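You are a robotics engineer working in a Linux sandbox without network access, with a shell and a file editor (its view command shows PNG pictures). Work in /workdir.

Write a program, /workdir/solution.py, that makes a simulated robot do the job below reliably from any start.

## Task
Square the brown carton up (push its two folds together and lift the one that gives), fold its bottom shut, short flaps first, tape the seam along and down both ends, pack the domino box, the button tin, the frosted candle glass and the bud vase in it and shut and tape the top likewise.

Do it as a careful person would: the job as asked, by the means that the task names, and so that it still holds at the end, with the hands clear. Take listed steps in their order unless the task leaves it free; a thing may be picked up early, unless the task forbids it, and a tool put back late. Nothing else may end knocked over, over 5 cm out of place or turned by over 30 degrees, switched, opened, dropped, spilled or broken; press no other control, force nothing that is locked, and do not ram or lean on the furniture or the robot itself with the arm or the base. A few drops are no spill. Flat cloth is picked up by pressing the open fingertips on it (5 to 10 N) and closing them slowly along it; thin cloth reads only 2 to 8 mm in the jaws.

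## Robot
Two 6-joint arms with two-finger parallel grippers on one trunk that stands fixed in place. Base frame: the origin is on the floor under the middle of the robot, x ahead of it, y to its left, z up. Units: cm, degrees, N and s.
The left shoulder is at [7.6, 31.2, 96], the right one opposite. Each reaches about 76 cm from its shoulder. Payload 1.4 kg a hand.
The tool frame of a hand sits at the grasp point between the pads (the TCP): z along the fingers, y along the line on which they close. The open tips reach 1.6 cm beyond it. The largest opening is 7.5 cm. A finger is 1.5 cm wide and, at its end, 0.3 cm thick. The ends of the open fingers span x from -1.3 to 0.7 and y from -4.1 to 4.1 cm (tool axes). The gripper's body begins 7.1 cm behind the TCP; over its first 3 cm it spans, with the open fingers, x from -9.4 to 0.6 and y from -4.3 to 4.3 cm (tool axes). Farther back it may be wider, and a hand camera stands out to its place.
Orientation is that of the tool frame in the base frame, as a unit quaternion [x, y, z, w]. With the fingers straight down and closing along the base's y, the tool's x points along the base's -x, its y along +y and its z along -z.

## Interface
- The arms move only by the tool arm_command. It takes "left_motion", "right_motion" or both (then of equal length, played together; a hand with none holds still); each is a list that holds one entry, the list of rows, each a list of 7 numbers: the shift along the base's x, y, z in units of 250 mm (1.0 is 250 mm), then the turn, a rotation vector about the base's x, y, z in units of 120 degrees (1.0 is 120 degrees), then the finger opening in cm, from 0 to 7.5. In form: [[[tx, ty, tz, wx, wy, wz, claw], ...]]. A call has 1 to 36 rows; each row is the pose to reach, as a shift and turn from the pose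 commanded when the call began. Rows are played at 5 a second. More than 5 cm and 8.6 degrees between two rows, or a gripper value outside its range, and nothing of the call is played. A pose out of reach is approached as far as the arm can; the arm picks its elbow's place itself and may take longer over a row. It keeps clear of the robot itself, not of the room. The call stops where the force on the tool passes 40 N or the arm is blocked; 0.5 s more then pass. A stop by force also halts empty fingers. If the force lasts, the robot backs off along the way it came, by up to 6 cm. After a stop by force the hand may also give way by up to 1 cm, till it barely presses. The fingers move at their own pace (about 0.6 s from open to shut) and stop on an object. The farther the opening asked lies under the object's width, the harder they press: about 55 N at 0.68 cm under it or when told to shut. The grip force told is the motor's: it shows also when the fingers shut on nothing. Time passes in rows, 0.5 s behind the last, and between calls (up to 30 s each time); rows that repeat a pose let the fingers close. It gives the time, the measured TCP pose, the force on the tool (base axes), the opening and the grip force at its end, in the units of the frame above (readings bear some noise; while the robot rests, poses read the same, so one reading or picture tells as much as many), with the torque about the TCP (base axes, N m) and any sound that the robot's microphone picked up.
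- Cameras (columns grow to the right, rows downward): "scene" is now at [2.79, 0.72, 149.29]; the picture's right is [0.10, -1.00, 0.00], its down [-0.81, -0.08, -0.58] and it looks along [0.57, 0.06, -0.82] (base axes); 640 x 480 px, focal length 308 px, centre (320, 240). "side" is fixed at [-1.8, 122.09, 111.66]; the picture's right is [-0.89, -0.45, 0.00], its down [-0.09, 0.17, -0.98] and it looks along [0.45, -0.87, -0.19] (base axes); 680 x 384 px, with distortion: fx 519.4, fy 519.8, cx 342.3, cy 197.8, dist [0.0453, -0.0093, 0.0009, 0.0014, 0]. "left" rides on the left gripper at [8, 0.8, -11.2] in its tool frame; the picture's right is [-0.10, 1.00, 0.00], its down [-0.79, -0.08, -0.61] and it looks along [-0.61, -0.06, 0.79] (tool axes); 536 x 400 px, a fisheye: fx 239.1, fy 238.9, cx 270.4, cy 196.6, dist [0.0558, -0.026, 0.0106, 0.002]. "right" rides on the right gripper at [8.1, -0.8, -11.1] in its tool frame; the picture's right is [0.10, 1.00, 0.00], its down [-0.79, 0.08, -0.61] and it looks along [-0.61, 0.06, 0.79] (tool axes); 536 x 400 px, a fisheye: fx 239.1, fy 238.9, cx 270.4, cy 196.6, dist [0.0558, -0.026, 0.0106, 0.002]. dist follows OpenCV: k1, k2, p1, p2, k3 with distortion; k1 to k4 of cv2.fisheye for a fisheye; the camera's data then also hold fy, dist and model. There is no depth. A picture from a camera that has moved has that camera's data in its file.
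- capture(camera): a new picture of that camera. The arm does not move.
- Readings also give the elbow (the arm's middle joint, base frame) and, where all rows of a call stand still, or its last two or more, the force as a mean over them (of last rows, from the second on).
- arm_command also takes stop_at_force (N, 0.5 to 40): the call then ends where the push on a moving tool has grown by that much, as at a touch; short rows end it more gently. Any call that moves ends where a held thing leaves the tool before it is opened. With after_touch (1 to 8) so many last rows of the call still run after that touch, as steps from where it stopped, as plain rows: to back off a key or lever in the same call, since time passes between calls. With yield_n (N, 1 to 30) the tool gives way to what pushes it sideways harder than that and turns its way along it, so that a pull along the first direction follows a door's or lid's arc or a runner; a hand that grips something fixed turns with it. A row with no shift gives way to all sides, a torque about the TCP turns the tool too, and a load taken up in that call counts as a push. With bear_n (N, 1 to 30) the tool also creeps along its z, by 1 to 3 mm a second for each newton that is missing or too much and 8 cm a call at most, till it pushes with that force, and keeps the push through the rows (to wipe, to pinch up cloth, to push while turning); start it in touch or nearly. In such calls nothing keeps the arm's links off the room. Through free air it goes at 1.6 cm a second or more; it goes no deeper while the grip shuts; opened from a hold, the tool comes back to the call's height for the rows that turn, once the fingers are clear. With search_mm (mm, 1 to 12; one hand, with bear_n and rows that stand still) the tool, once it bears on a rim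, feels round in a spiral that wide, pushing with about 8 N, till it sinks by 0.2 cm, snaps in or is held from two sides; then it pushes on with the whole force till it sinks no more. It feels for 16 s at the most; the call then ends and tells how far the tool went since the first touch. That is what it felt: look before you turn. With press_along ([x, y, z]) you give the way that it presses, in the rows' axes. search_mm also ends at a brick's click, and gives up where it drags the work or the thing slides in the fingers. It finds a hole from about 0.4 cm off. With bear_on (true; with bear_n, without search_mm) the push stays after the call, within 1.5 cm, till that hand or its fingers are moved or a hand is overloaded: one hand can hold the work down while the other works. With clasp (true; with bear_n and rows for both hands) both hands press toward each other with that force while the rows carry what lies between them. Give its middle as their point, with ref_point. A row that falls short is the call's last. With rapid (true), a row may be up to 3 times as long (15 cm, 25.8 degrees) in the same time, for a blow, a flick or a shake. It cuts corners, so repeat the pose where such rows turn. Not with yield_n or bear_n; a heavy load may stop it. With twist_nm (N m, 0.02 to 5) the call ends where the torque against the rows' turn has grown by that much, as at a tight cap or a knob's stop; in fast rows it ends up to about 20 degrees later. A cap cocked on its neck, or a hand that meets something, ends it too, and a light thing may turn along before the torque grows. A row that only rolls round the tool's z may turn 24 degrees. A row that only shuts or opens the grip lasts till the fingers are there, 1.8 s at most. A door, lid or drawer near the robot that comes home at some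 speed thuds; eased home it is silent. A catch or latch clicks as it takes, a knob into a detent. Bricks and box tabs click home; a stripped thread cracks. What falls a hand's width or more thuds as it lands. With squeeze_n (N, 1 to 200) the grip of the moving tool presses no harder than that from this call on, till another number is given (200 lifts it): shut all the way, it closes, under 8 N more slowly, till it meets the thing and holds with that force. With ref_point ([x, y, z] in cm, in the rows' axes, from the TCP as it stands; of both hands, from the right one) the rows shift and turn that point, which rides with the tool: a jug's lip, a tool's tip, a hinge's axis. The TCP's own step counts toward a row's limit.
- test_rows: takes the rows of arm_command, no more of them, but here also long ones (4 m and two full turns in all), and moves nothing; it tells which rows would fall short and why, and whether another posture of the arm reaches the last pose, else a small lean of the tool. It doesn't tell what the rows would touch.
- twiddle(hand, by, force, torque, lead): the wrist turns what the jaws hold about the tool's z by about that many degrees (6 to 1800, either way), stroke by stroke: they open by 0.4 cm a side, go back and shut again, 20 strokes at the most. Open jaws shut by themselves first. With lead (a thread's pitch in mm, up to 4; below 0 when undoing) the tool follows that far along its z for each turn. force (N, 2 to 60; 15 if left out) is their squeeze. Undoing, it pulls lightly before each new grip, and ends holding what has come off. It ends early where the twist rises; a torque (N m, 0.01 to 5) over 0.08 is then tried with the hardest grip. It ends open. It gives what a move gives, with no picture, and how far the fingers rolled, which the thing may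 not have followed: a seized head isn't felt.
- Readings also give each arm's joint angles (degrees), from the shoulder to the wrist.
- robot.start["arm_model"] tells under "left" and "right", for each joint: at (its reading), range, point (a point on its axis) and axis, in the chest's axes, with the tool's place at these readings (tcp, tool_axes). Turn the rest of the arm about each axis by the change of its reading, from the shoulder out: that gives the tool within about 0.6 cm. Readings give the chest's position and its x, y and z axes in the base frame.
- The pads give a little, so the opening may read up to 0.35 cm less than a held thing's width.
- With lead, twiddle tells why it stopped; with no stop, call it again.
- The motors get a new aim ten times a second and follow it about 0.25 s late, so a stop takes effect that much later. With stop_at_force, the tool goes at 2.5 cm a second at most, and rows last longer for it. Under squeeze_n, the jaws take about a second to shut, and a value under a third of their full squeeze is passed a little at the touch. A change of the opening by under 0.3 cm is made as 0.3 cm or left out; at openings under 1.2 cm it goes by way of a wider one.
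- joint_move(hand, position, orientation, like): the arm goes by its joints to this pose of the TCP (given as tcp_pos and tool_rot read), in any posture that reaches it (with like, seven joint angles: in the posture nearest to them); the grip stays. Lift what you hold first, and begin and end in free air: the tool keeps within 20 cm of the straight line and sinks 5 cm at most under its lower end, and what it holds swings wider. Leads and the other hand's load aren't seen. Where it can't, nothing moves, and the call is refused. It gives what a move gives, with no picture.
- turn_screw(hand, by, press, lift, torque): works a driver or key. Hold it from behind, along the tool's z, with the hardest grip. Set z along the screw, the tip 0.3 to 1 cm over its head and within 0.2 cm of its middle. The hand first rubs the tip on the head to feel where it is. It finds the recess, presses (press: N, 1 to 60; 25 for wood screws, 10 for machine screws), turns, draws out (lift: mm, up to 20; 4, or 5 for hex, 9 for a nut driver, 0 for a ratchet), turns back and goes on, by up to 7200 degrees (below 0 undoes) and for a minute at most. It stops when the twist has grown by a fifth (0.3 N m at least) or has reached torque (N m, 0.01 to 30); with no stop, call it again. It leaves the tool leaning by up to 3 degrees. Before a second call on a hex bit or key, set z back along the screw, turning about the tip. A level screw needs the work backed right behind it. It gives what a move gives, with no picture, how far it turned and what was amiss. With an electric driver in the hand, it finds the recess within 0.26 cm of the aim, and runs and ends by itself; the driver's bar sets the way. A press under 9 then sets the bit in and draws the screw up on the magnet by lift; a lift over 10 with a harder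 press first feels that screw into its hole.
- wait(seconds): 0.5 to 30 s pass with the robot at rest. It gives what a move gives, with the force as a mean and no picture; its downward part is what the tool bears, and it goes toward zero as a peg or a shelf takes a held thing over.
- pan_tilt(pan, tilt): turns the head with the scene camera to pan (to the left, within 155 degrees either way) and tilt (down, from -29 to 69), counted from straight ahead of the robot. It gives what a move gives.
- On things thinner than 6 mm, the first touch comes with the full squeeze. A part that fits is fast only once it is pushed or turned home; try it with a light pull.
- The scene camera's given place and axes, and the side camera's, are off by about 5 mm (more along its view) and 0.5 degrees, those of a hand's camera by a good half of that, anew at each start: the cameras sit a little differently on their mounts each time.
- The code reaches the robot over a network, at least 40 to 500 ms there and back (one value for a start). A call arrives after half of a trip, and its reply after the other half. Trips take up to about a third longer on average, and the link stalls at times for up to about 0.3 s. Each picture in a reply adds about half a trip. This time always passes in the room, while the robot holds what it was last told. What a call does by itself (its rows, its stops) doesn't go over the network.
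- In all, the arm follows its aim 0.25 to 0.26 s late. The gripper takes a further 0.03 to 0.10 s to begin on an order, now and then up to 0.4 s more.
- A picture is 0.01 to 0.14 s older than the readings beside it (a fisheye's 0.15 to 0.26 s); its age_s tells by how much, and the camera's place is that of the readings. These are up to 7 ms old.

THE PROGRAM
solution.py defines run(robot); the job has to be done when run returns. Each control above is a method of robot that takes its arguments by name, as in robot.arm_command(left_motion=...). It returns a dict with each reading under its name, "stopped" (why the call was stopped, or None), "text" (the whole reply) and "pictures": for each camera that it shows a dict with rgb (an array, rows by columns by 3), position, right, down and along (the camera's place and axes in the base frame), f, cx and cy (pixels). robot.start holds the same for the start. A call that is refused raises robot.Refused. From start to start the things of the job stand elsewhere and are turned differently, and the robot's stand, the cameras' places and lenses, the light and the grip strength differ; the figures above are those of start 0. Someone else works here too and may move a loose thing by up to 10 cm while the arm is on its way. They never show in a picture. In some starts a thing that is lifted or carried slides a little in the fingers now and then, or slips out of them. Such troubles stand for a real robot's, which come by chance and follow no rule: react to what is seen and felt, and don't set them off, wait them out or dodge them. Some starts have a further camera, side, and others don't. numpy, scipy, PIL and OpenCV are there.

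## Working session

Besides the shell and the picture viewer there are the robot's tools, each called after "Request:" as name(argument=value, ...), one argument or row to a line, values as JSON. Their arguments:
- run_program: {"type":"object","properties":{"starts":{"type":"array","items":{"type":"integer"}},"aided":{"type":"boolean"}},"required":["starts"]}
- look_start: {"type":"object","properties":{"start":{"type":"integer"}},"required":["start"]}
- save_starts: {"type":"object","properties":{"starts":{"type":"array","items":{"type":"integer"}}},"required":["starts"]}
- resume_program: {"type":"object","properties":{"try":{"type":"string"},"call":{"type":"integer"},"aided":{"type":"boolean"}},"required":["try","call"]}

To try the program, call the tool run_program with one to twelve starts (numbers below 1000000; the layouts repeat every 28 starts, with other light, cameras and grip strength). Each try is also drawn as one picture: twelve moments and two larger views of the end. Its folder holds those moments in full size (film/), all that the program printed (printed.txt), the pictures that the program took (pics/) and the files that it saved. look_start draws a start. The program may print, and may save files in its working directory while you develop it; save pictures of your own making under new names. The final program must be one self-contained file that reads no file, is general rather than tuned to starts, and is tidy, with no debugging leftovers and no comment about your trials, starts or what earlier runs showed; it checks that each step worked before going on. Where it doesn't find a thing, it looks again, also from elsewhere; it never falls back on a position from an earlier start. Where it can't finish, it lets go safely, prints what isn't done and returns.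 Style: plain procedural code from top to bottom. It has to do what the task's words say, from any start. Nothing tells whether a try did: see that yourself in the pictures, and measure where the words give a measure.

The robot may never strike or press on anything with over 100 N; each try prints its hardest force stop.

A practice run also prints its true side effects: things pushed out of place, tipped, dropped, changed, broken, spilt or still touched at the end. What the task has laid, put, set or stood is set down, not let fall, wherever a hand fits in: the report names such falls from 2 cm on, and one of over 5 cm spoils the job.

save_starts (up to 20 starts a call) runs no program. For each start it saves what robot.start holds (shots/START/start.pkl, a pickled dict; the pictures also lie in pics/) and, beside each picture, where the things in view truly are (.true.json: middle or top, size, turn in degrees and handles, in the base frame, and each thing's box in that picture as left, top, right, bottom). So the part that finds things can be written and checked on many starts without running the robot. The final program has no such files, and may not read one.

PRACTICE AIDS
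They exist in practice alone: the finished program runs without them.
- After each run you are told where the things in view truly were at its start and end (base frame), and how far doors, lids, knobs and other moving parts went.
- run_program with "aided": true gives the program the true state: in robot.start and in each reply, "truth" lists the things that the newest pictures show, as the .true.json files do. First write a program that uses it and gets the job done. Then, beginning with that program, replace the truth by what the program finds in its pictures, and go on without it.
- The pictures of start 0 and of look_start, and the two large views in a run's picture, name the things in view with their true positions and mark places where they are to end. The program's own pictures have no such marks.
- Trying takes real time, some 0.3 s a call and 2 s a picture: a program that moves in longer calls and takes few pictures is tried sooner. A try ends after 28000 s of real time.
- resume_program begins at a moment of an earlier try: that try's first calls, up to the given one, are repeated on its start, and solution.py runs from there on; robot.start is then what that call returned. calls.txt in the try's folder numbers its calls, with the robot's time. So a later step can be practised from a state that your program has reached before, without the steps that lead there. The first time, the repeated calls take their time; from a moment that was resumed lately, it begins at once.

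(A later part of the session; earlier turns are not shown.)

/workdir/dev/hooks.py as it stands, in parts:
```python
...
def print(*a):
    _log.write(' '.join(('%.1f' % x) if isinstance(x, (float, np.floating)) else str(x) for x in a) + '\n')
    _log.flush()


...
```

```bash
cd /workdir && cat src/40_carton.py src/42_turn.py src/45_tape.py
```

```text
# ---------------------------------------------------------------- making up the carton

def drag(middle, to, spin):
    """Presses on the flat carton with both hands and slides it over the table."""
    def spot(hand, f):
        return middle + f * (to - middle) + rot(Z, (f - 0.5) * spin) @ Y * 10 * SIDE[hand]

    def hand_at(hand, f, up=0.0, down=0.0, pull=0.0):
        push = pull * unit(spot(hand, 1) - spot(hand, 0)) - down * Z
        return tips_at(hand, spot(hand, f) + (1.0 + up) * Z, leaning(rot(Z, -30 * SIDE[hand]) @ X, 22), 0, push)
    move(**{hand: swing(hand, hand_at(hand, 0, up=16)) for hand in SIDE})
    move(**{hand: hand_at(hand, 0, up=2.5) for hand in SIDE})
    move(**{hand: hand_at(hand, 0, down=6) for hand in SIDE}, speed=4)
    move(**{hand: [hand_at(hand, f, down=6, pull=5.5) for f in (0, 0.25, 0.5, 0.75, 1)] for hand in SIDE}, speed=7)
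    move(**{hand: [hand_at(hand, 1, down=4), hand_at(hand, 1, up=2), hand_at(hand, 1, up=16)] for hand in SIDE}, speed=15)


def square_up(middle, A, widths):
    """Pushes the two folds together, lifts the right one, and bends the walls on so that they stay open.

    The lower finger of each hand rests on the table, so the opening sets the height at which the upper one meets
    its fold. Tells whether the carton gave."""
    along = A[:, 1]
    R = {hand: A @ rot(X, -28 * SIDE[hand]) @ DOWN for hand in SIDE}
    width = dict(zip(SIDE, widths))

    def before(hand, up):
        return tips_at(hand, middle + SIDE[hand] * (20.5 + 0.44 * width[hand]) * along + up * Z, R[hand], width[hand])

    def pushing(hand, p, push):
        return (*loaded(hand, p, R[hand], push), width[hand])

    def slide(angle):
        return -along * np.interp(angle, (20, 80), (0, 9))

    def arc(angle):
        return right + slide(angle) + 15 * (along * (1 - cos(angle)) + Z * sin(angle))

    def squeeze(*steps):
        move(left=[pushing('left', left + slide(angle), -force * along - 3 * Z) for angle, force in steps],
             right=[pushing('right', arc(angle), force * unit(left + slide(angle) - arc(angle))) for angle, force in steps],
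             speed=7)
        return np.linalg.norm(tips('left') - tips('right'))
    move(**{hand: swing(hand, before(hand, 17)) for hand in SIDE})
    move(**{hand: before(hand, 2.4) for hand in SIDE})
    move(**{hand: before(hand, -0.4) for hand in SIDE}, speed=3)
    left, right = (pose(hand)[0] - SIDE[hand] * 2.0 * along for hand in SIDE)
    move(left=pushing('left', left, -9 * along - 3 * Z), right=pushing('right', right, 9 * along - 3 * Z), speed=5)
    span = np.linalg.norm(tips('left') - tips('right'))
    after = squeeze((2, 16), (5, 24), (12, 24), (22, 15), (32, 10), (44, 7), (56, 6)); angles(); print('span', span, after)
    if after > span - 2.2:
        squeeze((30, 8), (10, 8), (0, 8), (0, 0))
        move(**{hand: [before(hand, 0.5), before(hand, 17)] for hand in SIDE}, speed=10)
        return False
    squeeze((70, 4), (80, 4)); angles()
    move(right=pushing('right', arc(88), 2 * along - 11 * Z), speed=8)
    p = pose('left')[0]
    move(left=[(p + A @ by, R['left'], width['left']) for by in (vec(0, 2, 1), vec(0, 4, 12), vec(-6, 12, 20))], speed=12)
    steps = ((96, 2, 17), (106, 1, 15), (118, 0, 9), (130, 0, 6), (137, 0, 5))
    move(right=[pushing('right', arc(angle), force * along - down * Z) for angle, force, down in steps], speed=6); angles()
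    steps = ((120, 0.5), (105, 0.5), (90, 0.5), (75, 0.5), (60, 7))
    move(right=[pushing('right', arc(angle) + up * Z, 0 * Z) for angle, up in steps], speed=8); angles()
    return True


def flap_grip(root, A, slope, lean):
    """The right hand's pose on the flap that points to the robot from root and rises by slope."""
    d = A @ rot(Y, slope) @ X
    return root - 5.0 * d, frame(d * cos(lean) + A[:, 1] * sin(lean), d)


def stand_up(root, A, to):
    """Pinches the upper bottom flap of the lying carton and stands it bottom up. The hand keeps its hold."""
    p, R = flap_grip(root, A, 42, 45)

    def under(back, up):
        return root + A @ vec(-back, 0, up) - 1.6 * R[:, 2] + 3.75 * A @ rot(Y, 42) @ Z, R, 7.5
    move(right=swing('right', under(10.5, 6)))
    move(right=[under(10, -2), under(6.5, -1.8), (p + 0.5 * Z, R, 7.5)], speed=7); angles()
    grip('right', 0); angles()
    end = vec(*to[:2], TABLE + 17.7) + 7.67 * X
    move(right=[(*flap_grip(root + 5 * Z, A, 65, 45), 0), (*flap_grip(end + vec(-8, 0, 6), np.eye(3), 90, 45), 0),
                (*flap_grip(end + vec(-1, 0, 3), np.eye(3), 95, 45), 0)], speed=8, turn=30); angles()
    move(right=[(*flap_grip(end + by, np.eye(3), slope, 45), 0) for by, slope in ((vec(-1, 0, 1), 95), (-0.3 * Z, 92))], speed=4); angles()


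# ---------------------------------------------------------------- folding flaps

def hinge(mid, A, side):
    """The middle of an upper flap's crease, and the way out from it."""
    return mid + A @ (side * vec(7.67, 11.17, 0)) + Z * (5.1 if side[0] else 4.7), A @ side


def astride(hand, root, out, toward, lean, width, up=5.0, roll=0.0, push=(0, 0, 0)):
    """The pose with a finger on either side of a standing flap, rolled inward about its crease."""
    Q = rot(np.cross(out, Z), roll)
    return tips_at(hand, root + up * Q[:, 2], Q @ leaning(toward, lean), width, push)


def facing(hand, root, out, inward, up, lean, sideways=0.0, down=0.0, width=4.0):
    """The pose of a hand that comes from outside a wall, with its fingertips so far inward and up from the crease."""
    return tips_at(hand, root - inward * out + up * Z, leaning(-out, lean), width, -sideways * out - down * Z)


def on_flap(hand, root, out, angle, lean, force, width=4.0):
    """The pose with the fingertips on a flap that is folded in by angle."""
    c, s = cos(angle), sin(angle)
    return facing(hand, root, out, 5.5 * s - 0.5 * c, 5.5 * c + 0.5 * s, lean, force * c, force * s, width)


def fold_first(mid):
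    """With the right hand still on the far flap: sets the walls square, and folds the left flap, which keeps them so."""
    root, out = hinge(mid, np.eye(3), Y)
    flap = ('left', root + 1.5 * X, out, X, 44)
    ajar = ('left', root + 1.5 * X + 2 * out, out, X, 44, 7.5)
    move(left=swing('left', astride(*ajar, up=12)))
    move(left=astride(*ajar), speed=10)
    move(left=[astride(*flap, 4), astride(*flap, 2)], speed=4)
    grip('left', 0, 40); angles()
    move(left=[astride(*flap, 0, roll=roll) for roll in (13, 26, 38, 48)], speed=6, turn=25); angles()
    move(left=[astride(*flap, 0, roll=22), astride(*flap, 4, roll=20), astride(*flap, 4, up=12, roll=10)], speed=8); angles()
    move(left=[facing('left', root + 3.5 * X, out, 0, 11, 45, width=0), facing('left', root + 3.5 * X, out, 0.7, 6, 45, width=0)])
    move(left=facing('left', root + 6.8 * X, out, 1.0, 5.8, 45, width=0), speed=5); angles()
    steps = ((30, 45, 2, 6.7), (45, 45, 3, 6.4), (60, 42, 4, 5.8), (75, 40, 4, 5), (92, 38, 4, 4), (110, 33, 4, 3))
    for angle, lean, force, far in steps:
        move(left=on_flap('left', root + far * X, out, angle, lean, force, 0), speed=5); angles()
    move(left=[on_flap('left', root + 3 * X, out, 60, 40, 0, 0), facing('left', root, out, -3, 10, 45)], speed=12); angles()


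def backstop(hand, root, out):
    """Poses that back a wall from outside: above it, beside it, and on it with a given force."""
    def on(force):
        return facing(hand, root, out, -0.5, -1.2, 42, force, width=6)
    return facing(hand, root, out, -4.5, 11, 42, width=6), facing(hand, root, out, -3, -1.2, 42, width=6), on


def fold(hand, root, out, back):
    """Pushes a flap over with one hand while the other keeps the carton from sliding."""
    other, (above, beside, on) = OTHER[hand], back
    move(**{hand: swing(hand, facing(hand, root, out, -6, 11, 25)), other: swing(other, above)})
    move(**{hand: facing(hand, root, out, -5.5, 5.4, 20), other: beside})
    steps = ((-2.2, 5, 18, 1, 0), (-1, 5, 18, 5, 1), (0.5, 5, 18, 7, 2), (2, 5, 20, 7, 3), (3.5, 4, 28, 6, 5),
             (4.8, 2.5, 35, 3, 7), (5.3, 0.3, 38, 0, 8))
    for step in steps:
        move(**{hand: facing(hand, root, out, *step), other: on(max(0.5, step[3] - 1))}, speed=5); angles()
    move(**{hand: [on_flap(hand, root, out, 50, 45, 0), facing(hand, root, out, -2, 11, 45)], other: [beside, above]}, speed=12)
    angles()


def crease_down(mid, A, left_too):
    """Bends the short flaps far down, so that they stay nearly level."""
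    flaps = {hand: (hand, *hinge(mid, A, SIDE[hand] * Y)) for hand in SIDE}
    move(**{hand: swing(hand, facing(*flaps[hand], 1, 10, 40)) for hand in SIDE})
    steps = ((35, 42, 0), (60, 40, 1), (80, 38, 3), (97, 36, 4), (115, 30, 4), (135, 22, 4), (152, 15, 4))
    move(right=[on_flap(*flaps['right'], *step) for step in steps],
         left=[on_flap(*flaps['left'], *step) for step in (steps if left_too else steps[:4])], speed=6); angles()
    steps = ((110, 30, 0), (80, 36, 0), (40, 40, 0))
    move(right=[on_flap(*flaps['right'], *step) for step in steps] + [facing(*flaps['right'], -4, 12, 40)],
         left=[on_flap(*flaps['left'], *step) for step in (steps if left_too else steps[1:2] + steps[1:])] + [facing(*flaps['left'], -4, 12, 40)], speed=12); angles()


def turn_carton(mid, A, to, B):
    """Pinches the near long flap with the left hand, and slides and turns the carton over the table."""
    def pinch(f, width, up=5.0):
        Q = turned(f * rotvec(B @ A.T)) @ A
        root, out = hinge(mid + f * (to - mid), Q, -X)
        return astride('left', root + 4 * Q[:, 1], out, -Q[:, 1], 42, width, up)
    move(left=swing('left', pinch(0, 7, 11)))
    move(left=pinch(0, 7, 4), speed=8)
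    grip('left', 0, 40); angles()
    move(left=[pinch(f, 0, 4.2) for f in (0.25, 0.5, 0.75, 1)], speed=8, turn=25); angles()
    grip('left', 5); angles()
    move(left=pinch(1, 5, 12), speed=10)


def catch_short(mid, A):
    """Keeps the left flap down with one hand, and rolls the far flap in over it with the other."""
    short, (root, out) = ('left', *hinge(mid, A, Y)), hinge(mid, A, X)
    flap = ('right', root - 7.5 * A[:, 1], out, A[:, 1], 62)
    move(left=swing('left', facing(*short, 1, 10, 45)), right=swing('right', astride(*flap, 7, 11)))
    move(left=[on_flap(*short, *step) for step in ((45, 48, 0), (75, 46, 1), (88, 45, 2))], right=astride(*flap, 7, 4.5), speed=7); angles()
    grip('right', 0, 200); angles()
    for roll in (20, 40, 55, 64):
        move(right=astride(*flap, 0, 4.5, roll, push=-3 * Z - 2 * out), speed=6, turn=25); angles()
    move(right=[astride(*flap, 0, 4.5, 36), astride(*flap, 3, 4.5, 34), astride(*flap, 3, 12, 25)], speed=8); angles()
    move(left=[on_flap(*short, 60, 45, 0), facing(*short, -3, 11, 45)], speed=10); angles()


# ---------------------------------------------------------------- turning the carton over

def on_corner(hand, at, Q, pitch, gap, push):
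    """The pose with the outer pad on a long wall, so far from the point at; the other finger is before the end wall."""
    s = SIDE[hand]
    B = Q @ rot(Y, pitch) @ rot(Z, -42 * s)
    R = frame(B[:, 0], -B[:, 2])
    tip = at + s * gap * Q[:, 1]
    p = tip - 1.6 * B[:, 0] - 3.0 * s * B[:, 1]
    return (*loaded(hand, p, R, push * (0.1 * Z - s * Q[:, 1]), R.T @ (tip - p)), 6.0)


def tip_over(mid, A, to):
    """Lifts the near end of the bottom-up carton between both hands, and stands the carton on its far end."""
    Q = A @ rot(Z, -90)
    ahead = Q[:, 0]

    def go(*steps, **how):
        move(**{hand: [on_corner(hand, at, Q, *step) for at, *step in steps] for hand in SIDE}, **how)
    start, end = mid - 7.3 * ahead + 0.5 * Z, vec(*to[:2], TABLE + 18.7)
    move(**{hand: swing(hand, on_corner(hand, start - 3 * ahead + 12 * Z, Q, 45, 11, 0)) for hand in SIDE})
    go((start - 3 * ahead, 15, 10, 0), speed=12)
    go(*[(start + 0.5 * ahead, 12, gap, push) for gap, push in ((9, 0), (7.9, 0), (7.9, 4))], speed=4); body()
    for f, up in ((0.1, 4), (0.3, 7), (0.5, 8), (0.75, 6), (1, 2.5)):
        go((start + f * (end - start) + up * Z, 12 + 78 * f, 7.9, 4.5), speed=8, turn=25); body()
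    go((end - 0.5 * Z, 90, 7.9, 4), speed=4); body()
    go((end, 90, 7.9, 0), (end + Z, 90, 10, 0), (end + 9 * Z, 70, 14, 0), speed=6); body()


def set_upright(root, A, to):
    """Pinches the upper short flap of the carton that stands on its end, and sets the carton on its bottom."""
    p, R = flap_grip(root, A, 8, 35)
    back = p - 7 * R[:, 2]
    move(right=swing('right', (back + 6 * Z, R, 7.5)))
    move(right=[(back + 0.5 * Z, R, 7.5), (p + 0.5 * Z, R, 7.5)], speed=8); body()
    grip('right', 0); body()
    B, half = rot(Z, -90), rot(Z, (bearing(A[:, 0]) - 90) / 2)
    end = vec(*to[:2], TABLE + 10.05) + 11.17 * B[:, 0]
    steps = ((root + 5 * Z, A, 20), ((root + end) / 2 + 10 * Z, half, 60), (end + 6 * Z, B, 95))
    for step in steps:
        move(right=(*flap_grip(*step, 35), 0), speed=8, turn=30); body()
    move(right=(*flap_grip(end - 0.4 * Z, B, 92, 35), 0), speed=4); body()
    grip('right', 4)
    move(right=shifted('right', 8 * Z), speed=10); body()


# ---------------------------------------------------------------- the tape gun

# Points in the gun's own axes: toward its nose, toward its roll, and up as it lies on the table.
BUTT = vec(-8.5, -1.72, -0.7)
HANDLE = vec(-5.3, -1.72, -0.7)
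BALANCE = vec(3.0, -0.5, 0)
ROLLER = vec(14.1, -5.1, 0)
WORKING = rot(Y, -10) @ DOWN @ rot(Z, 180)      # the tool's axes in the working grip
GUN_LEVEL = TABLE + 2.6


def gun_grasp(place, point, axes):
    B = rot(Z, place[1])
    return vec(*place[0][:2], GUN_LEVEL) + B @ point, B @ axes


def lift_gun(point, axes):
    p, R = gun_grasp(WORLD['tape gun'], point, axes)
    move(right=swing('right', hover('right', p, R, 6.5)) + [(p + 5 * Z, R, 6.5)])
    settle('right'); snap('right')
    move(right=(p, R, 6.5), speed=5)
    print('gun width', grip('right', 0, 200)); tell('gun')
    LOAD['right'] = (5.5, axes.T @ (BALANCE - point))
    move(right=[(p + up * Z, R, 0) for up in (0.5, 4)], speed=6); tell('gun')


def lay_gun(place, point, axes):
    p, R = gun_grasp(place, point, axes)
    move(right=(p + 3 * Z, R, 0), speed=10, turn=30)
    move(right=(p, R, 0), speed=4); tell('gun')
    LOAD['right'] = EMPTY
    move(right=(p, R, 0))
    grip('right', 6.5)
    move(right=[(p + 6 * Z, R, 6.5), hover('right', p, R, 6.5)], speed=15); tell('gun')
    WORLD['tape gun'] = place


def gun_at(mid, A, spot, tilt, ahead=0.0, down=0.0):
    """The pose with the roller at a spot (across, along, up) of the carton, pushing along the seam and down."""
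    nose, roll = A @ vec(0, -cos(tilt), -sin(tilt)), A @ vec(0, -sin(tilt), cos(tilt))
    B = np.column_stack([nose, roll, np.cross(nose, roll)])
    push = ahead * A[:, 1] - down * Z
    return (*loaded('right', mid + A @ spot + B @ (HANDLE - ROLLER), B @ WORKING, push, WORKING.T @ (ROLLER - HANDLE)), 0)


def roller_now(mid, A):
    p, R = pose('right')
    return A.T @ (p + R @ WORKING.T @ (ROLLER - HANDLE) - mid)


def pressing(mid, A, tip, out, down, width):
    """The left hand's pose on the carton's top, coming from the side out."""
    return tips_at('left', mid + A @ tip, leaning(-A @ out, 47), width, -down * Z)


def tape(mid, A):
    """Holds the flaps shut and runs the gun up the far end, along the seam and down the near end."""
    trim, aside = np.zeros(3), np.zeros(3)

    def go(along, up, tilt, ahead=0.0, down=0.0, free=(0, 0)):
        spot = vec(0, along, up) + aside
        words = move(right=gun_at(mid, A, spot + trim, tilt, ahead, down), speed=5, turn=20)
        at = roller_now(mid, A)
        trim[:] += np.clip(spot - at, -2, 2) * vec(0.4, *free) * vec(1, 0.6, 0.6)
        roll_log((along, up, tilt, ahead, down), at, trim, words)
        return at

    def hold(along, up, down, width):
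        return pressing(mid, A, vec(0, along, up), rot(Z, -24) @ Y, down, width)

    def beside(across, up, down):
        return pressing(mid, A, vec(across, -2, up), X, down, 6)
    move(right=[shifted('right', 18 * Z)], speed=12)
    move(right=swing('right', gun_at(mid, A, vec(0, -15, 14), 80)), left=swing('left', hold(6, 16, 0, 7.5)), speed=12, turn=30)
    snap('scene')
    move(left=[hold(6, 9.5, 0, 7.5), hold(6, 7.5, 10, 7.5), hold(6, 6, 16, 6), hold(6, 6, 18, 5.5)], speed=6); angles()
    go(-10.5, 8.5, 80)
    go(-10.5, 8.0, 80)
    snap('left'); snap('scene'); mark('aim')
    aside[0] = true_aside(mid, A)
    go(-15, 7, 82)
    go(-14.5, 0, 84)
    go(-14, -0.5, 84, free=(0, 1))
    at, up = go(-12.6, -0.5, 84, 7), -0.5
    while at[2] < 2.2 and up < 8:
        up += 1
        at = go(-12.6, up, 84, 7)
    while at[2] < 5.8 and up < 12:
        at = go(-12.6, up, 83, 1.5)
        up += 0.8
    for _ in range(4):
        if go(-9.6, 6.9, 80, 0, 0.5, (1, 0))[1] > -9.9:
            break
    go(-9.4, 6.7, 77, 0, 4, (1, 0))
    go(-9.2, 6.7, 75, 0, 8, (1, 0))
    go(-6, 6.7, 73, 0, 9, (1, 0))
    go(-3, 6.7, 72, 0, 9, (1, 0))
    snap('left'); snap('scene'); mark('half')
    move(left=[hold(7, 6, 0, 5.5), hold(8, 8.5, 0, 5.5)], speed=8); angles()
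    move(left=[shifted('left', 12 * A[:, 0], 6), beside(13, 10, 0)])
    move(left=[beside(6, 8, 0), beside(6, 6, 0), beside(6, 6, 22)], speed=6); angles()
    go(3, 6.7, 55, 0, 9, (1, 0))
    go(7, 6.7, 46, 0, 9, (1, 0))
    go(10.4, 6.7, 41, 0, 9, (1, 0))
    snap('scene')
    for _ in range(5):
        if go(12.8, 6.7, 40, 0, 2, (1, 0))[1] > 12.5:
            break
    for _ in range(5):
        if go(12.8, 3.8, 38, free=(0, 1))[2] < 4.4:
            break
    go(12.6, 3.6, 38, -7, 0, (0, 1))
    for up in (1.5, 0.2, 0.2, 0.2):
        if go(12.6, up, 41, -7, 0, (0, 1))[2] < 0.7:
            break
    for tilt in (46, 51):
        go(12.6, 0.3, tilt, -6)
    trim[:] = 0
    go(16, 2, 50)
    move(right=[gun_at(mid, A, vec(0, 17, 13), 55), gun_at(mid, A, vec(-22, 12, 16), 55)], speed=12)
    move(left=[beside(6, 6, 0), beside(9, 14, 0)], speed=8); angles()
```

```bash
cd /workdir && cat src/50_things.py dev/hooks.py dev/main.py dev/cam.py build.py
```

```text
# ---------------------------------------------------------------- the things to pack

# For each: the hand that packs it; its grip for that (height, way beyond its middle, lean); its place in the carton.
THINGS = {
    'domino box': dict(hand='left', height=2.6, beyond=4.3, lean=25, width=5.0, weight=1.8, place=(3.5, 0.5)),
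    'button tin': dict(hand='left', height=2.6, beyond=3.0, lean=25, width=5.2, weight=1.0, place=(-3.4, -0.8)),
    'bud vase': dict(hand='right', height=6.3, beyond=0.0, lean=48, width=2.7, weight=1.0, place=(3.0, 9.1)),
    'frosted candle glass': dict(hand='right', height=4.6, beyond=0.0, lean=45, width=5.4, weight=1.0, place=(-3.0, 7.6)),
}
CARRY = 101.0


def is_round(name):
    return SIZE[name][0] == SIZE[name][1]


def grasp_pose(name, place, hold):
    """The hand's pose for a hold (way round, skew, lean, way beyond the middle) of a thing at a place."""
    (middle, turn), (way, skew, lean, beyond) = place, hold
    along = rot(Z, turn + way) @ X
    return vec(*middle[:2], TABLE + THINGS[name]['height']) + beyond * along, leaning(rot(Z, skew) @ along, lean)


def ease(hand, name, place, hold):
    """How much room, in cm, a hold leaves to the joints' ends and to everything around."""
    p, R = grasp_pose(name, place, hold)
    joints = min(room(hand, p, R), room(hand, p + 5 * Z, R) + 4) / 4
    if joints < 0.5:
        return joints - 5
    fist = hand_balls(hand, p, R, 7.5)
    balls = np.vstack([fist, arm_balls(hand, p, R)])
    gaps = [gap_to_block(balls, *block_of(other)) for other in WORLD if other != name]
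    return min(2.5, joints, *gaps, (balls[:, 2] - balls[:, 3]).min() - TABLE + 1, gap_to_trunk(fist))


def packing_holds(name):
    thing = THINGS[name]
    turns = itertools.product(range(-90, 91, 10), [0]) if is_round(name) else itertools.product((0, 180), (0, -12, 12))
    return [(way, skew, thing['lean'], thing['beyond']) for way, skew in turns]


def any_holds(name):
    if is_round(name):
        return list(itertools.product(range(-90, 91, 15), [0], (20, 35, 45, 52, 60), [0]))
    end = SIZE[name][0] / 2 - 2
    return list(itertools.product((0, 180), (0, -12, 12, -22, 22), (0, 15, 30, 42, 52), (0, -end, end)))


def best_holds(hand, name, place, holds):
    """The holds that will do, with their worth, the best first."""
    rated = [(ease(hand, name, place, hold), hold) for hold in holds]
    return sorted(((gap - abs(hold[1]) / 15 - abs(hold[2] - 35) / 100 - abs(hold[3]) / 20, hold)
                   for gap, hold in rated if gap > 0.8), reverse=True)


def free_spots(name, zones):
    """Spots on the table that are clear of the zones and of all else, with their distance from the nearest."""
    blocks = zones + [block_of(other) for other in WORLD if other != name]
    spots = []
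    for x, y in itertools.product(np.arange(28, 70, 3.0), np.arange(-56, 57, 3.0)):
        ball = vec(x, y, TABLE + 0.5, SIZE[name][0] / 2)[None]
        gap = min(*(gap_to_block(ball, *block) for block in blocks), inside_table(ball[0]) - ball[0, 3] - 2)
        if gap > 1.5 and min(np.hypot(x - 6, y - 30), np.hypot(x - 6, y + 30)) < 62:
            spots.append((min(gap, 5), vec(x, y)))
    return spots


def plan_shift(name, zones):
    """A hand, a hold and a new place for a thing; if may be, one where it can be taken for packing."""
    packer = THINGS[name]['hand']
    spots = free_spots(name, zones)
    for hand in (packer, OTHER[packer]):
        plans = []
        holds = best_holds(hand, name, WORLD[name], any_holds(name))
        for (worth, hold), (gap, spot) in itertools.product(holds[:1] + holds[1:9:3], spots):
            outward = bearing(spot - vec(6, 30 * SIDE[packer]))
            for swivel in (0, -25, 25):
                place = (spot, outward + swivel - hold[0])
                there = ease(hand, name, place, (hold[0], 0, *hold[2:]))
                if there > 1:
                    later = ease(packer, name, place, (hold[0], 0, THINGS[name]['lean'], THINGS[name]['beyond']))
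                    far = np.linalg.norm(spot - WORLD[name][0][:2])
                    plans.append((worth + there + np.clip(later, -8, 2) + gap / 3 - far / 40 - abs(swivel) / 100, hold, place))
        if plans:
            return (hand, *max(plans, key=lambda plan: plan[0])[1:])
    return None


def hover(hand, p, R, width):
    """A pose at carrying height over p, drawn in toward the shoulder as far as the arm's reach asks."""
    p = vec(*p[:2], CARRY)
    inward = unit(vec(6, 30 * SIDE[hand], CARRY) - p)
    for _ in range(20):
        if joints_for(hand, p, R)[0][2] > 40:
            break
        p = p + inward
    return p, reachable(hand, p, R), width


def take(hand, name, hold):
    p, R = grasp_pose(name, WORLD[name], hold)
    over = SIZE[name][2] - THINGS[name]['height'] + 3.5
    move(**{hand: swing(hand, hover(hand, p, R, 7.5)) + [(p + (over + 2) * Z, R, 7.5), (p + over * Z, R, 7.5)]})
    settle(hand)
    snap(hand)
    move(**{hand: (p, R, 7.5)}, speed=6)
    snap(hand)
    width = grip(hand, 0, 30)
    print('width', width); tell(name)
    LOAD[hand] = (THINGS[name]['weight'], R.T @ (vec(*WORLD[name][0][:2], p[2]) - p))
    move(**{hand: [(p + 4 * Z, R, 0)]}, speed=8)
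    move(**{hand: [(p + 9 * Z, reachable(hand, p + 9 * Z, R), 0), hover(hand, p, R, 0)]}, speed=15)
    return width


def set_down(hand, name, place, hold):
    p, R = grasp_pose(name, place, (hold[0], 0, *hold[2:]))
    move(**{hand: swing(hand, hover(hand, p, R, 0)) + [(p + 9 * Z, reachable(hand, p + 9 * Z, R), 0), (p + 3 * Z, R, 0)]}, speed=15)
    LOAD[hand] = EMPTY
    move(**{hand: (p - 0.2 * Z, R, 0)}, speed=4)
    grip(hand, 7.5)
    move(**{hand: [(p + 9 * Z, reachable(hand, p + 9 * Z, R), 7.5), hover(hand, p, R, 7.5)]}, speed=15)
    WORLD[name] = (place[0], 0 if is_round(name) else place[1])
    snap('scene'); tell(name)


def shift(name, zones):
    """Puts a thing where it is out of the zones and handy."""
    plan = plan_shift(name, zones)
    print('plan', name, plan)
    if not plan:
        raise Trouble('no way to take hold of the ' + name)
    hand, hold, place = plan
    take(hand, name, hold)
    set_down(hand, name, place, hold)
    rest(hand)


def put_in(name, mid, A, width):
    thing = THINGS[name]
    hand, (across, along) = thing['hand'], thing['place']
    ahead = -SIDE[hand] * A[:, 1]
    slant = rot(A[:, 1], -np.sign(across) * 12)
    R = slant @ leaning(ahead, thing['lean'])
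    p = vec(*mid[:2], TABLE + 0.75 + thing['height'] + 0.4) + A @ vec(across - np.sign(across) * 0.3, along, 0) + thing['beyond'] * ahead
    entry = p + ahead * (6.2 - (p - mid) @ ahead) - 0.5 * across * A[:, 0]
    top = vec(*entry[:2], TABLE + 19.5 + thing['height'])
    move(**{hand: swing(hand, (top + 2 * Z, R, 0)) + [(top, R, 0)]}, speed=15)
    settle(hand)
    snap(hand); snap('scene'); angles(); tell(name)
    move(**{hand: [(vec(*entry[:2], TABLE + 13 + thing['height']), R, 0), (entry + 6 * Z, R, 0), (p + 4 * Z, R, 0)]}, speed=8)
    angles(); tell(name)
    LOAD[hand] = EMPTY
    move(**{hand: (p - 0.5 * Z, R, 0)}, speed=4)
    angles(); tell(name)
    grip(hand, width + 0.9)
    snap(hand); angles(); tell(name)
    move(**{hand: [(p + 3.5 * slant[:, 2], R, width + 0.9), (entry + 7 * Z, R, width + 0.9), (top, R, width + 0.9)]}, speed=8)
    del WORLD[name]
    snap('scene'); angles(); tell(name)


def pack(name):
    hand = THINGS[name]['hand']
    for _ in range(4):
        holds = best_holds(hand, name, WORLD[name], packing_holds(name))
        if holds:
            print('pack hold', holds[0])
            mid, A = box()
            put_in(name, mid, A, take(hand, name, holds[0][1]))
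            rest(hand)
            return
        shift(name, [])
        look()
    raise Trouble('no way to take hold of the ' + name)


# ================================================================ development hooks (not in the final program)
import json, pickle, traceback
np.set_printoptions(suppress=True, linewidth=250, precision=1)
DEV = {'n': 0, 'truth': {}, 'fresh': {}}
_log = open('log.txt', 'w')
_print = print


def print(*a):
    _log.write(' '.join(('%.1f' % x) if isinstance(x, (float, np.floating)) else str(x) for x in a) + '\n')
    _log.flush()


def _note(r):
    if r.get('truth') is not None:
        DEV['fresh'] = {t['name']: t for t in r['truth']}
        DEV['truth'].update(DEV['fresh'])


_STATE = ('AIM', 'SENT', 'HEADING', 'LAG', 'WORLD', 'LOAD', 'EDGES')
_call = call


def _keep():
    with open('rec.pkl', 'ab') as f:
        pickle.dump({'n': DEV['n'], 'aim': AIM, 'r': {k: v for k, v in LINK['reply'].items() if k != 'pictures'}, 'truth': DEV['truth'], 'fresh': list(DEV['fresh']),
                     'state': {k: globals()[k] for k in _STATE if k in globals()}}, f)


def call(name, **kw):
    r = _call(name, **kw)
    DEV['n'] += 1
    _note(r)
    if name == 'arm_command':
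        s = '#%d t=%.0f' % (DEV['n'], r['time'])
        for h in SIDE:
            if h + '_motion' in kw:
                p, R = pose(h)
                s += ' | %s %s e%s r%s F%s g%.2f' % (h[0].upper(), p, p - AIM[h][0], rotvec(R @ AIM[h][1].T).round(0), felt(h).round(0), opening(h))
        extra = [l[:150] for l in r['text'].split('\n') if not l.startswith(('left_', 'right_', 'time', 'chest', 'head', 'left joints', 'right joints', 'stop'))]
        print(s, (r['stopped'] or '')[:90], extra or '')
    else:
        print('#%d %s %s' % (DEV['n'], name, kw.get('camera', '')))
        _keep()
    return r


_move = move


def move(*a, **kw):
    try:
        return _move(*a, **kw)
    finally:
        _keep()


def mark(tag):
    print('MARK', tag, DEV['n'], 't=%.0f' % LINK['reply']['time'])
    _keep()


def angles(tag=''):
    T = DEV['fresh']
    f = lambda n: '%.0f' % T['brown carton ' + n]['now'] if 'brown carton ' + n in T else '-'
    w = [('%.1f' % (T[n]['now'] if 'back' not in n else 180 - T[n]['now'])) for n in T if 'wall' in n][:1]
    b = true_box()
    print('   ', tag, 'wall', *w, 'bot', *[f(s + ' bottom flap') for s in ('front', 'back', 'left', 'right')], 'top', *[f(s + ' top flap') for s in ('front', 'back', 'left', 'right')],
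          *([b[0], b[1]] if b else []))


def true_box(near=0):
    T = DEV['truth']
    if 'brown carton back wall' not in T or 'brown carton' not in T:
        return None
    a, b = vec(*T['brown carton']['centre']), vec(*T['brown carton back wall']['centre'])
    return (a + b) / 2, near + wrap(bearing(b - a) - near, 180)


def tell(*names):
    for n, t in sorted(DEV['truth'].items()):
        if any(k in n for k in names):
            print('   ', n, *[('%s=%s' % (k[0], t[k])) for k in ('centre', 'yaw', 'tilt', 'now') if k in t])


def snap(camera):
    return call('capture', camera=camera)['pictures'][camera]


def dev_begin(robot):
    begin(robot)
    _note(robot.start)
    if RESUME:
        import base64
        e = pickle.loads(base64.b64decode(RESUME))
        DEV['n'] = e['n']
        DEV['truth'] = {**e['truth'], **DEV['truth']}
        if 'state' in e:
            for k, v in e['state'].items():
                if k in globals():
                    globals()[k].update(v)
        else:
            for h in SIDE:
                AIM[h] = tuple(e['aim'][h]); SENT[h] = AIM[h][:2]


def wall(n):
    return vec(*DEV['truth']['brown carton' + n]['centre'])


def box(near=0):
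    snap('scene')
    mid, yaw = true_box(near)
    return mid, rot(Z, yaw)


def body():
    T = DEV['truth']
    m = (wall('') + wall(' back wall')) / 2
    y = unit(wall(' back wall') - wall(''))
    fresh = [n for n in ('left', 'right') if 'brown carton %s wall' % n in DEV['fresh']]
    x = unit(m - wall(' left wall')) if 'right' not in fresh else unit(wall(' right wall') - m)
    print('    body', m, 'long', x.round(2).tolist(), 'across', y.round(2).tolist())


def roll_log(step, at, trim, words):
    print('ROLL', np.round(step, 1), '->', at, 'trim', trim, [t[7:] for t in words.split('\n') if 'heard' in t] or '')


def true_gun():
    t = DEV['truth']['red tape gun']
    return vec(*t['centre']), t['yaw']


def true_aside(mid, A):
    """How far the roller has to go across to be truly over the seam (from the gun's true centre and tilt)."""
    t = DEV['truth']['red tape gun']
    p, R = pose('right')
    centre = p - R @ WORKING.T @ HANDLE
    m = true_box(bearing(A[:, 0]))[0]
    off = (vec(*t['centre']) - centre) @ A[:, 0]
    lean = 90 - t['tilt']
    print('    gun', t, 'centre off', off, 'box off', (m - mid) @ A[:, 0], 'read w', (A.T @ R @ WORKING.T[:, 2]).round(3).tolist())
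    return 0.0


def look():
    snap('scene')
    T = DEV['truth']
    for n in list(THINGS) + ['tall shaker', 'short shaker', 'red tape gun']:
        if n in T and (n not in THINGS or 'carton' not in WORLD or n in WORLD):
            WORLD[n.replace('red ', '')] = (vec(*T[n]['centre']), 0 if n in THINGS and is_round(n) else T[n]['yaw'])
    d, e = WORLD['tall shaker'][0][:2] - (31.5, 26)
    EDGES.update(near=18 + d, right=-62 + e, left=58 + e)
    WORLD['leaflet'] = (vec(63 + d + 8, -2 + e), 0)
def run(robot):
    dev_begin(robot)
    catch_short(*box())
    rest('right')
    mid, A = box(); mark('caught')
    turn_carton(mid, A, vec(44, 2, mid[2]), rot(Z, 78))
    mark('turned')
    mid, A = box(78)
    fold('left', *hinge(mid, A, X), backstop('right', *hinge(mid, A, -X)))
    mid, A = box(78)
    fold('right', *hinge(mid, A, -X), backstop('left', *hinge(mid, A, X)))
    rest('left', 'right')
    look(); mark('long 2')
    lift_gun(HANDLE, WORKING)
    mark('gun')
    tape(*box(78))
    mark('taped')
    move(right=swing('right', hover('right', *gun_grasp(WORLD['tape gun'], HANDLE, WORKING), 0)), speed=15, turn=35)
    lay_gun(WORLD['tape gun'], HANDLE, WORKING)
    look()
    lift_gun(BUTT, DOWN)
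    lay_gun((vec(54.9, -40.8), 6), BUTT, DOWN)
    rest('left', 'right')
    box(); mark('done')


def project(pic, pts):
    """Pixels at which a picture shows these points."""
    d = np.asarray(pts, float) - pic['position']
    x, y, z = d @ np.asarray(pic['right']), d @ np.asarray(pic['down']), d @ np.asarray(pic['along'])
    if pic.get('model') == 'fisheye':
        r = np.hypot(x, y) + 1e-9
        a = np.arctan2(r, z)
        k = pic['dist']
        s = a * (1 + k[0] * a ** 2 + k[1] * a ** 4 + k[2] * a ** 6 + k[3] * a ** 8) / r
    else:
        s = 1 / np.maximum(z, 1e-3)
    return np.stack([pic['cx'] + pic['f'] * x * s, pic['cy'] + pic.get('fy', pic['f']) * y * s], -1)


def rays(pic, px):
    px = np.asarray(px, float)
    x, y = (px[..., 0] - pic['cx']) / pic['f'], (px[..., 1] - pic['cy']) / pic.get('fy', pic['f'])
    z = np.ones_like(x)
    if pic.get('model') == 'fisheye':
        r = np.hypot(x, y) + 1e-9
        a, k = r.copy(), pic['dist']
        for _ in range(8):
            a = r / (1 + k[0] * a ** 2 + k[1] * a ** 4 + k[2] * a ** 6 + k[3] * a ** 8)
        x, y, z = x * np.sin(a) / r, y * np.sin(a) / r, np.cos(a)
    d = x[..., None] * pic['right'] + y[..., None] * pic['down'] + z[..., None] * pic['along']
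    return d / np.linalg.norm(d, axis=-1, keepdims=True)


def on_level(pic, px, z):
    d = rays(pic, px)
    return pic['position'] + d * ((z - pic['position'][2]) / d[..., 2])[..., None]


def plane_view(pic, origin, u, v, us, vs, image=None):
    """The picture laid on a plane: columns run along u, rows along v."""
    pts = np.asarray(origin, float) + us[None, :, None] * np.asarray(u, float) + vs[:, None, None] * np.asarray(v, float)
    px = project(pic, pts).astype(np.float32)
    return cv2.remap(pic['rgb'] if image is None else image, px[..., 0], px[..., 1], cv2.INTER_LINEAR)
"""build.py main.py [run call]: solution.py = src + hooks + dev overrides + main; build.py final: src alone."""
import sys, glob, pickle, base64, os
src = ''.join(open(f).read() for f in sorted(glob.glob('/workdir/src/*.py')))
if sys.argv[1] != 'final':
    res = None
    if len(sys.argv) > 2:
        d = [x for x in glob.glob('/workdir/runs/%s*' % sys.argv[2])][0]
        f = open(d + '/rec.pkl', 'rb'); hit = None
        while True:
            try: e = pickle.load(f)
            except EOFError: break
            if e['n'] == int(sys.argv[3]): hit = e
        assert hit, 'no such call'
        res = base64.b64encode(pickle.dumps({k: hit[k] for k in ('n', 'aim', 'truth', 'state') if k in hit})).decode()
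    src += open('/workdir/dev/hooks.py').read() + '\nRESUME = %r\n' % res + ''.join(open(f).read() for f in os.environ.get('EXTRA', '').split()) + open(sys.argv[1]).read()
open('/workdir/solution.py', 'w').write(src)
compile(src, 'solution.py', 'exec')
```

View /workdir/runs/096_start30/film.png

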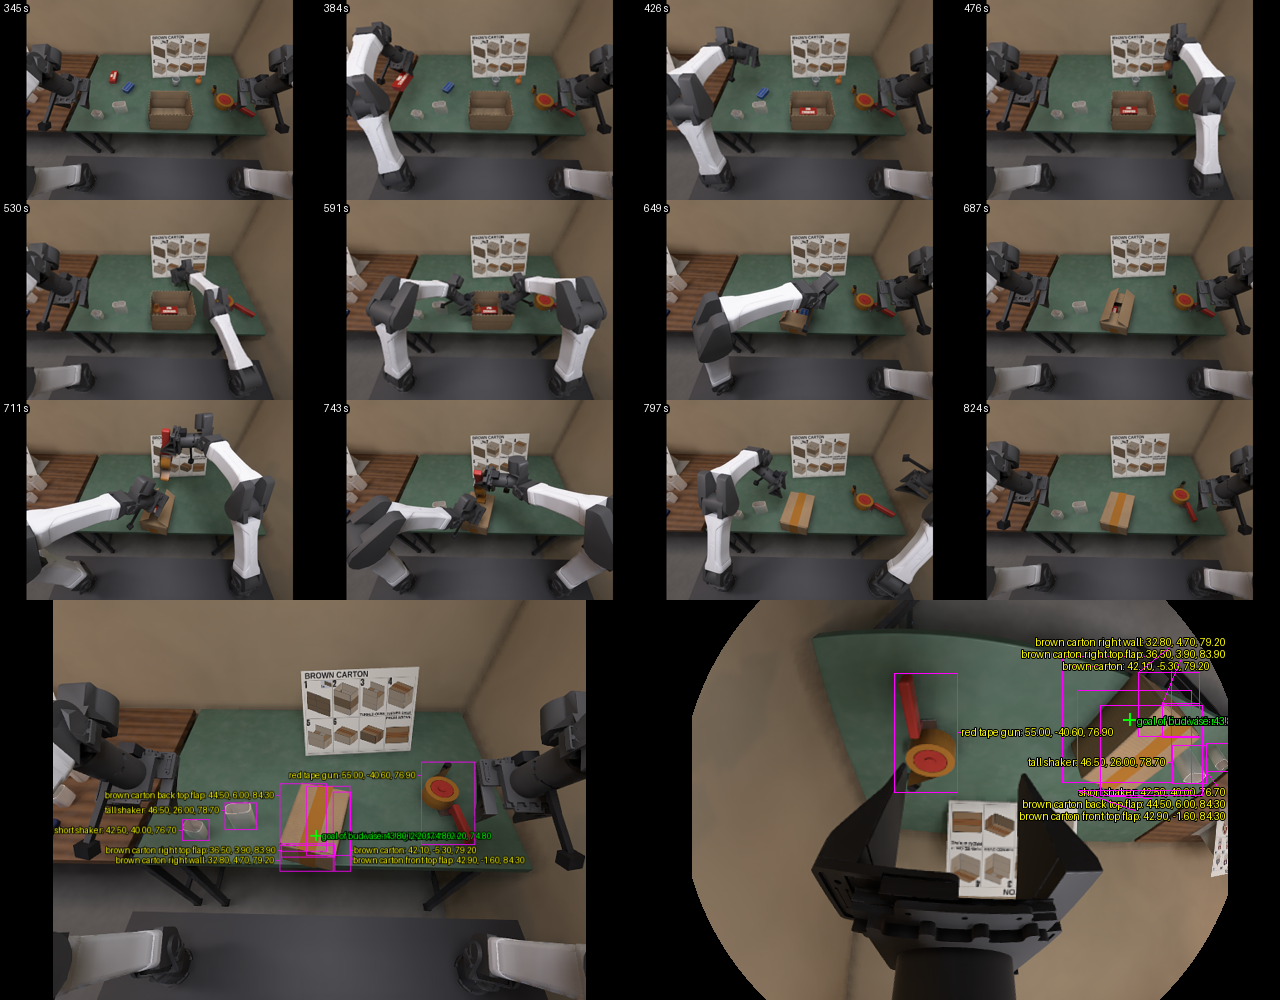

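```bash
cd /workdir && cat > /tmp/z.py <<'E'
import cv2
a=cv2.imread('/workdir/runs/096_start30/film/11_824s.png'); print(a.shape)
b=cv2.imread('/workdir/runs/096_start30/pics/541_scene.png')
c=cv2.imread('/workdir/runs/096_start30/pics/531_right.png')
import numpy as np
x=cv2.resize(b[200:350,240:390],None,fx=3,fy=3,interpolation=cv2.INTER_CUBIC)
y=cv2.resize(c[50:200,360:510],None,fx=3,fy=3,interpolation=cv2.INTER_CUBIC)
cv2.imwrite('/workdir/v/a.png',(255*(np.hstack([x,y])/255.)**0.7).astype('uint8'))
E
python /tmp/z.py; grep ROLL runs/096_start30/log.txt | cut -c1-140
```

```text
(400, 640, 3)
ROLL [-10.5   8.5  80.    0.    0. ] -> [  0.3 -10.6   9.1] trim [-0.1  0.   0. ] 
ROLL [-10.5   8.   80.    0.    0. ] -> [  0.3 -10.9   9. ] trim [-0.3  0.   0. ] 
ROLL [-15.   7.  82.   0.   0.] -> [ -0.  -15.8   8.5] trim [-0.3  0.   0. ] 
ROLL [-14.5   0.   84.    0.    0. ] -> [  0.  -15.2   1.8] trim [-0.3  0.   0. ] 
ROLL [-14.   -0.5  84.    0.    0. ] -> [ -0.1 -14.4   0.5] trim [-0.2  0.  -0.6] 
ROLL [-12.6  -0.5  84.    7.    0. ] -> [ -0.3 -11.3  -0.8] trim [-0.1  0.  -0.6] ['rip']
ROLL [-12.6   0.5  84.    7.    0. ] -> [ -0.4 -11.2  -0.4] trim [ 0.1  0.  -0.6] ['rip']
ROLL [-12.6   1.5  84.    7.    0. ] -> [ -0.3 -11.2   0.2] trim [ 0.2  0.  -0.6] 
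ROLL [-12.6   2.5  84.    7.    0. ] -> [ -0.1 -11.1   1.4] trim [ 0.2  0.  -0.6] ['snap, rip']
ROLL [-12.6   3.5  84.    7.    0. ] -> [ -0.1 -11.1   2.3] trim [ 0.3  0.  -0.6] ['rip']
ROLL [-12.6   3.5  83.    1.5   0. ] -> [  0.2 -12.1   3.5] trim [ 0.2  0.  -0.6] 
ROLL [-12.6   4.3  83.    1.5   0. ] -> [  0.2 -12.1   4. ] trim [ 0.1  0.  -0.6] 
ROLL [-12.6   5.1  83.    1.5   0. ] -> [  0.  -12.    4.4] trim [ 0.1  0.  -0.6] 
ROLL [-12.6   5.9  83.    1.5   0. ] -> [  0.  -12.    5.2] trim [ 0.1  0.  -0.6] 
ROLL [-12.6   6.7  83.    1.5   0. ] -> [ -0.1 -11.9   6. ] trim [ 0.1  0.  -0.6] 
ROLL [-9.6  6.9 80.   0.   0.5] -> [ 0.7 -9.5  7.2] trim [-0.1 -0.1 -0.6] ['rip']
ROLL [-9.4  6.7 77.   0.   4. ] -> [ 0.  -9.3  7. ] trim [-0.2 -0.2 -0.6] 
ROLL [-9.2  6.7 75.   0.   8. ] -> [-0.1 -9.   6.8] trim [-0.1 -0.3 -0.6] 
ROLL [-6.   6.7 73.   0.   9. ] -> [-0.1 -6.7  6.8] trim [-0.1  0.1 -0.6] ['rip']
ROLL [-3.   6.7 72.   0.   9. ] -> [-0.1 -3.4  6.8] trim [-0.   0.4 -0.6] ['rip']
ROLL [ 3.   6.7 55.   0.   9. ] -> [-0.1  3.   6.7] trim [ 0.   0.3 -0.6] ['rip, rip']
ROLL [ 7.   6.7 46.   0.   9. ] -> [-0.3  7.1  6.6] trim [ 0.1  0.3 -0.6] ['rip']
ROLL [10.4  6.7 41.   0.   9. ] -> [-0.3 10.   6.4] trim [ 0.2  0.5 -0.6] ['rip']
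ROLL [12.8  6.7 40.   0.   2. ] -> [-0.1 13.8  5.5] trim [ 0.3 -0.1 -0.6] ['rip']
ROLL [12.8  3.8 38.   0.   0. ] -> [ 0.5 13.4  2.8] trim [ 0.1 -0.1  0. ] 
ROLL [12.6  3.6 38.  -7.   0. ] -> [ 1.  12.8  4.7] trim [-0.3 -0.1 -0.7] ['rip']
ROLL [12.6  1.5 41.  -7.   0. ] -> [ 0.6 12.7  2. ] trim [-0.6 -0.1 -1. ] ['rip']
ROLL [12.6  0.2 41.  -7.   0. ] -> [ 0.1 12.7 -0.1] trim [-0.6 -0.1 -0.8] ['snap, rip']
ROLL [12.6  0.3 46.  -6.   0. ] -> [ 0.2 12.5  1. ] trim [-0.7 -0.1 -0.8] 
ROLL [12.6  0.3 51.  -6.   0. ] -> [ 0.3 12.5  1.1] trim [-0.8 -0.1 -0.8] ['snap']
ROLL [16.  2. 50.  0.  0.] -> [ 0.8 15.8  3.5] trim [-0.3  0.   0. ] 
```

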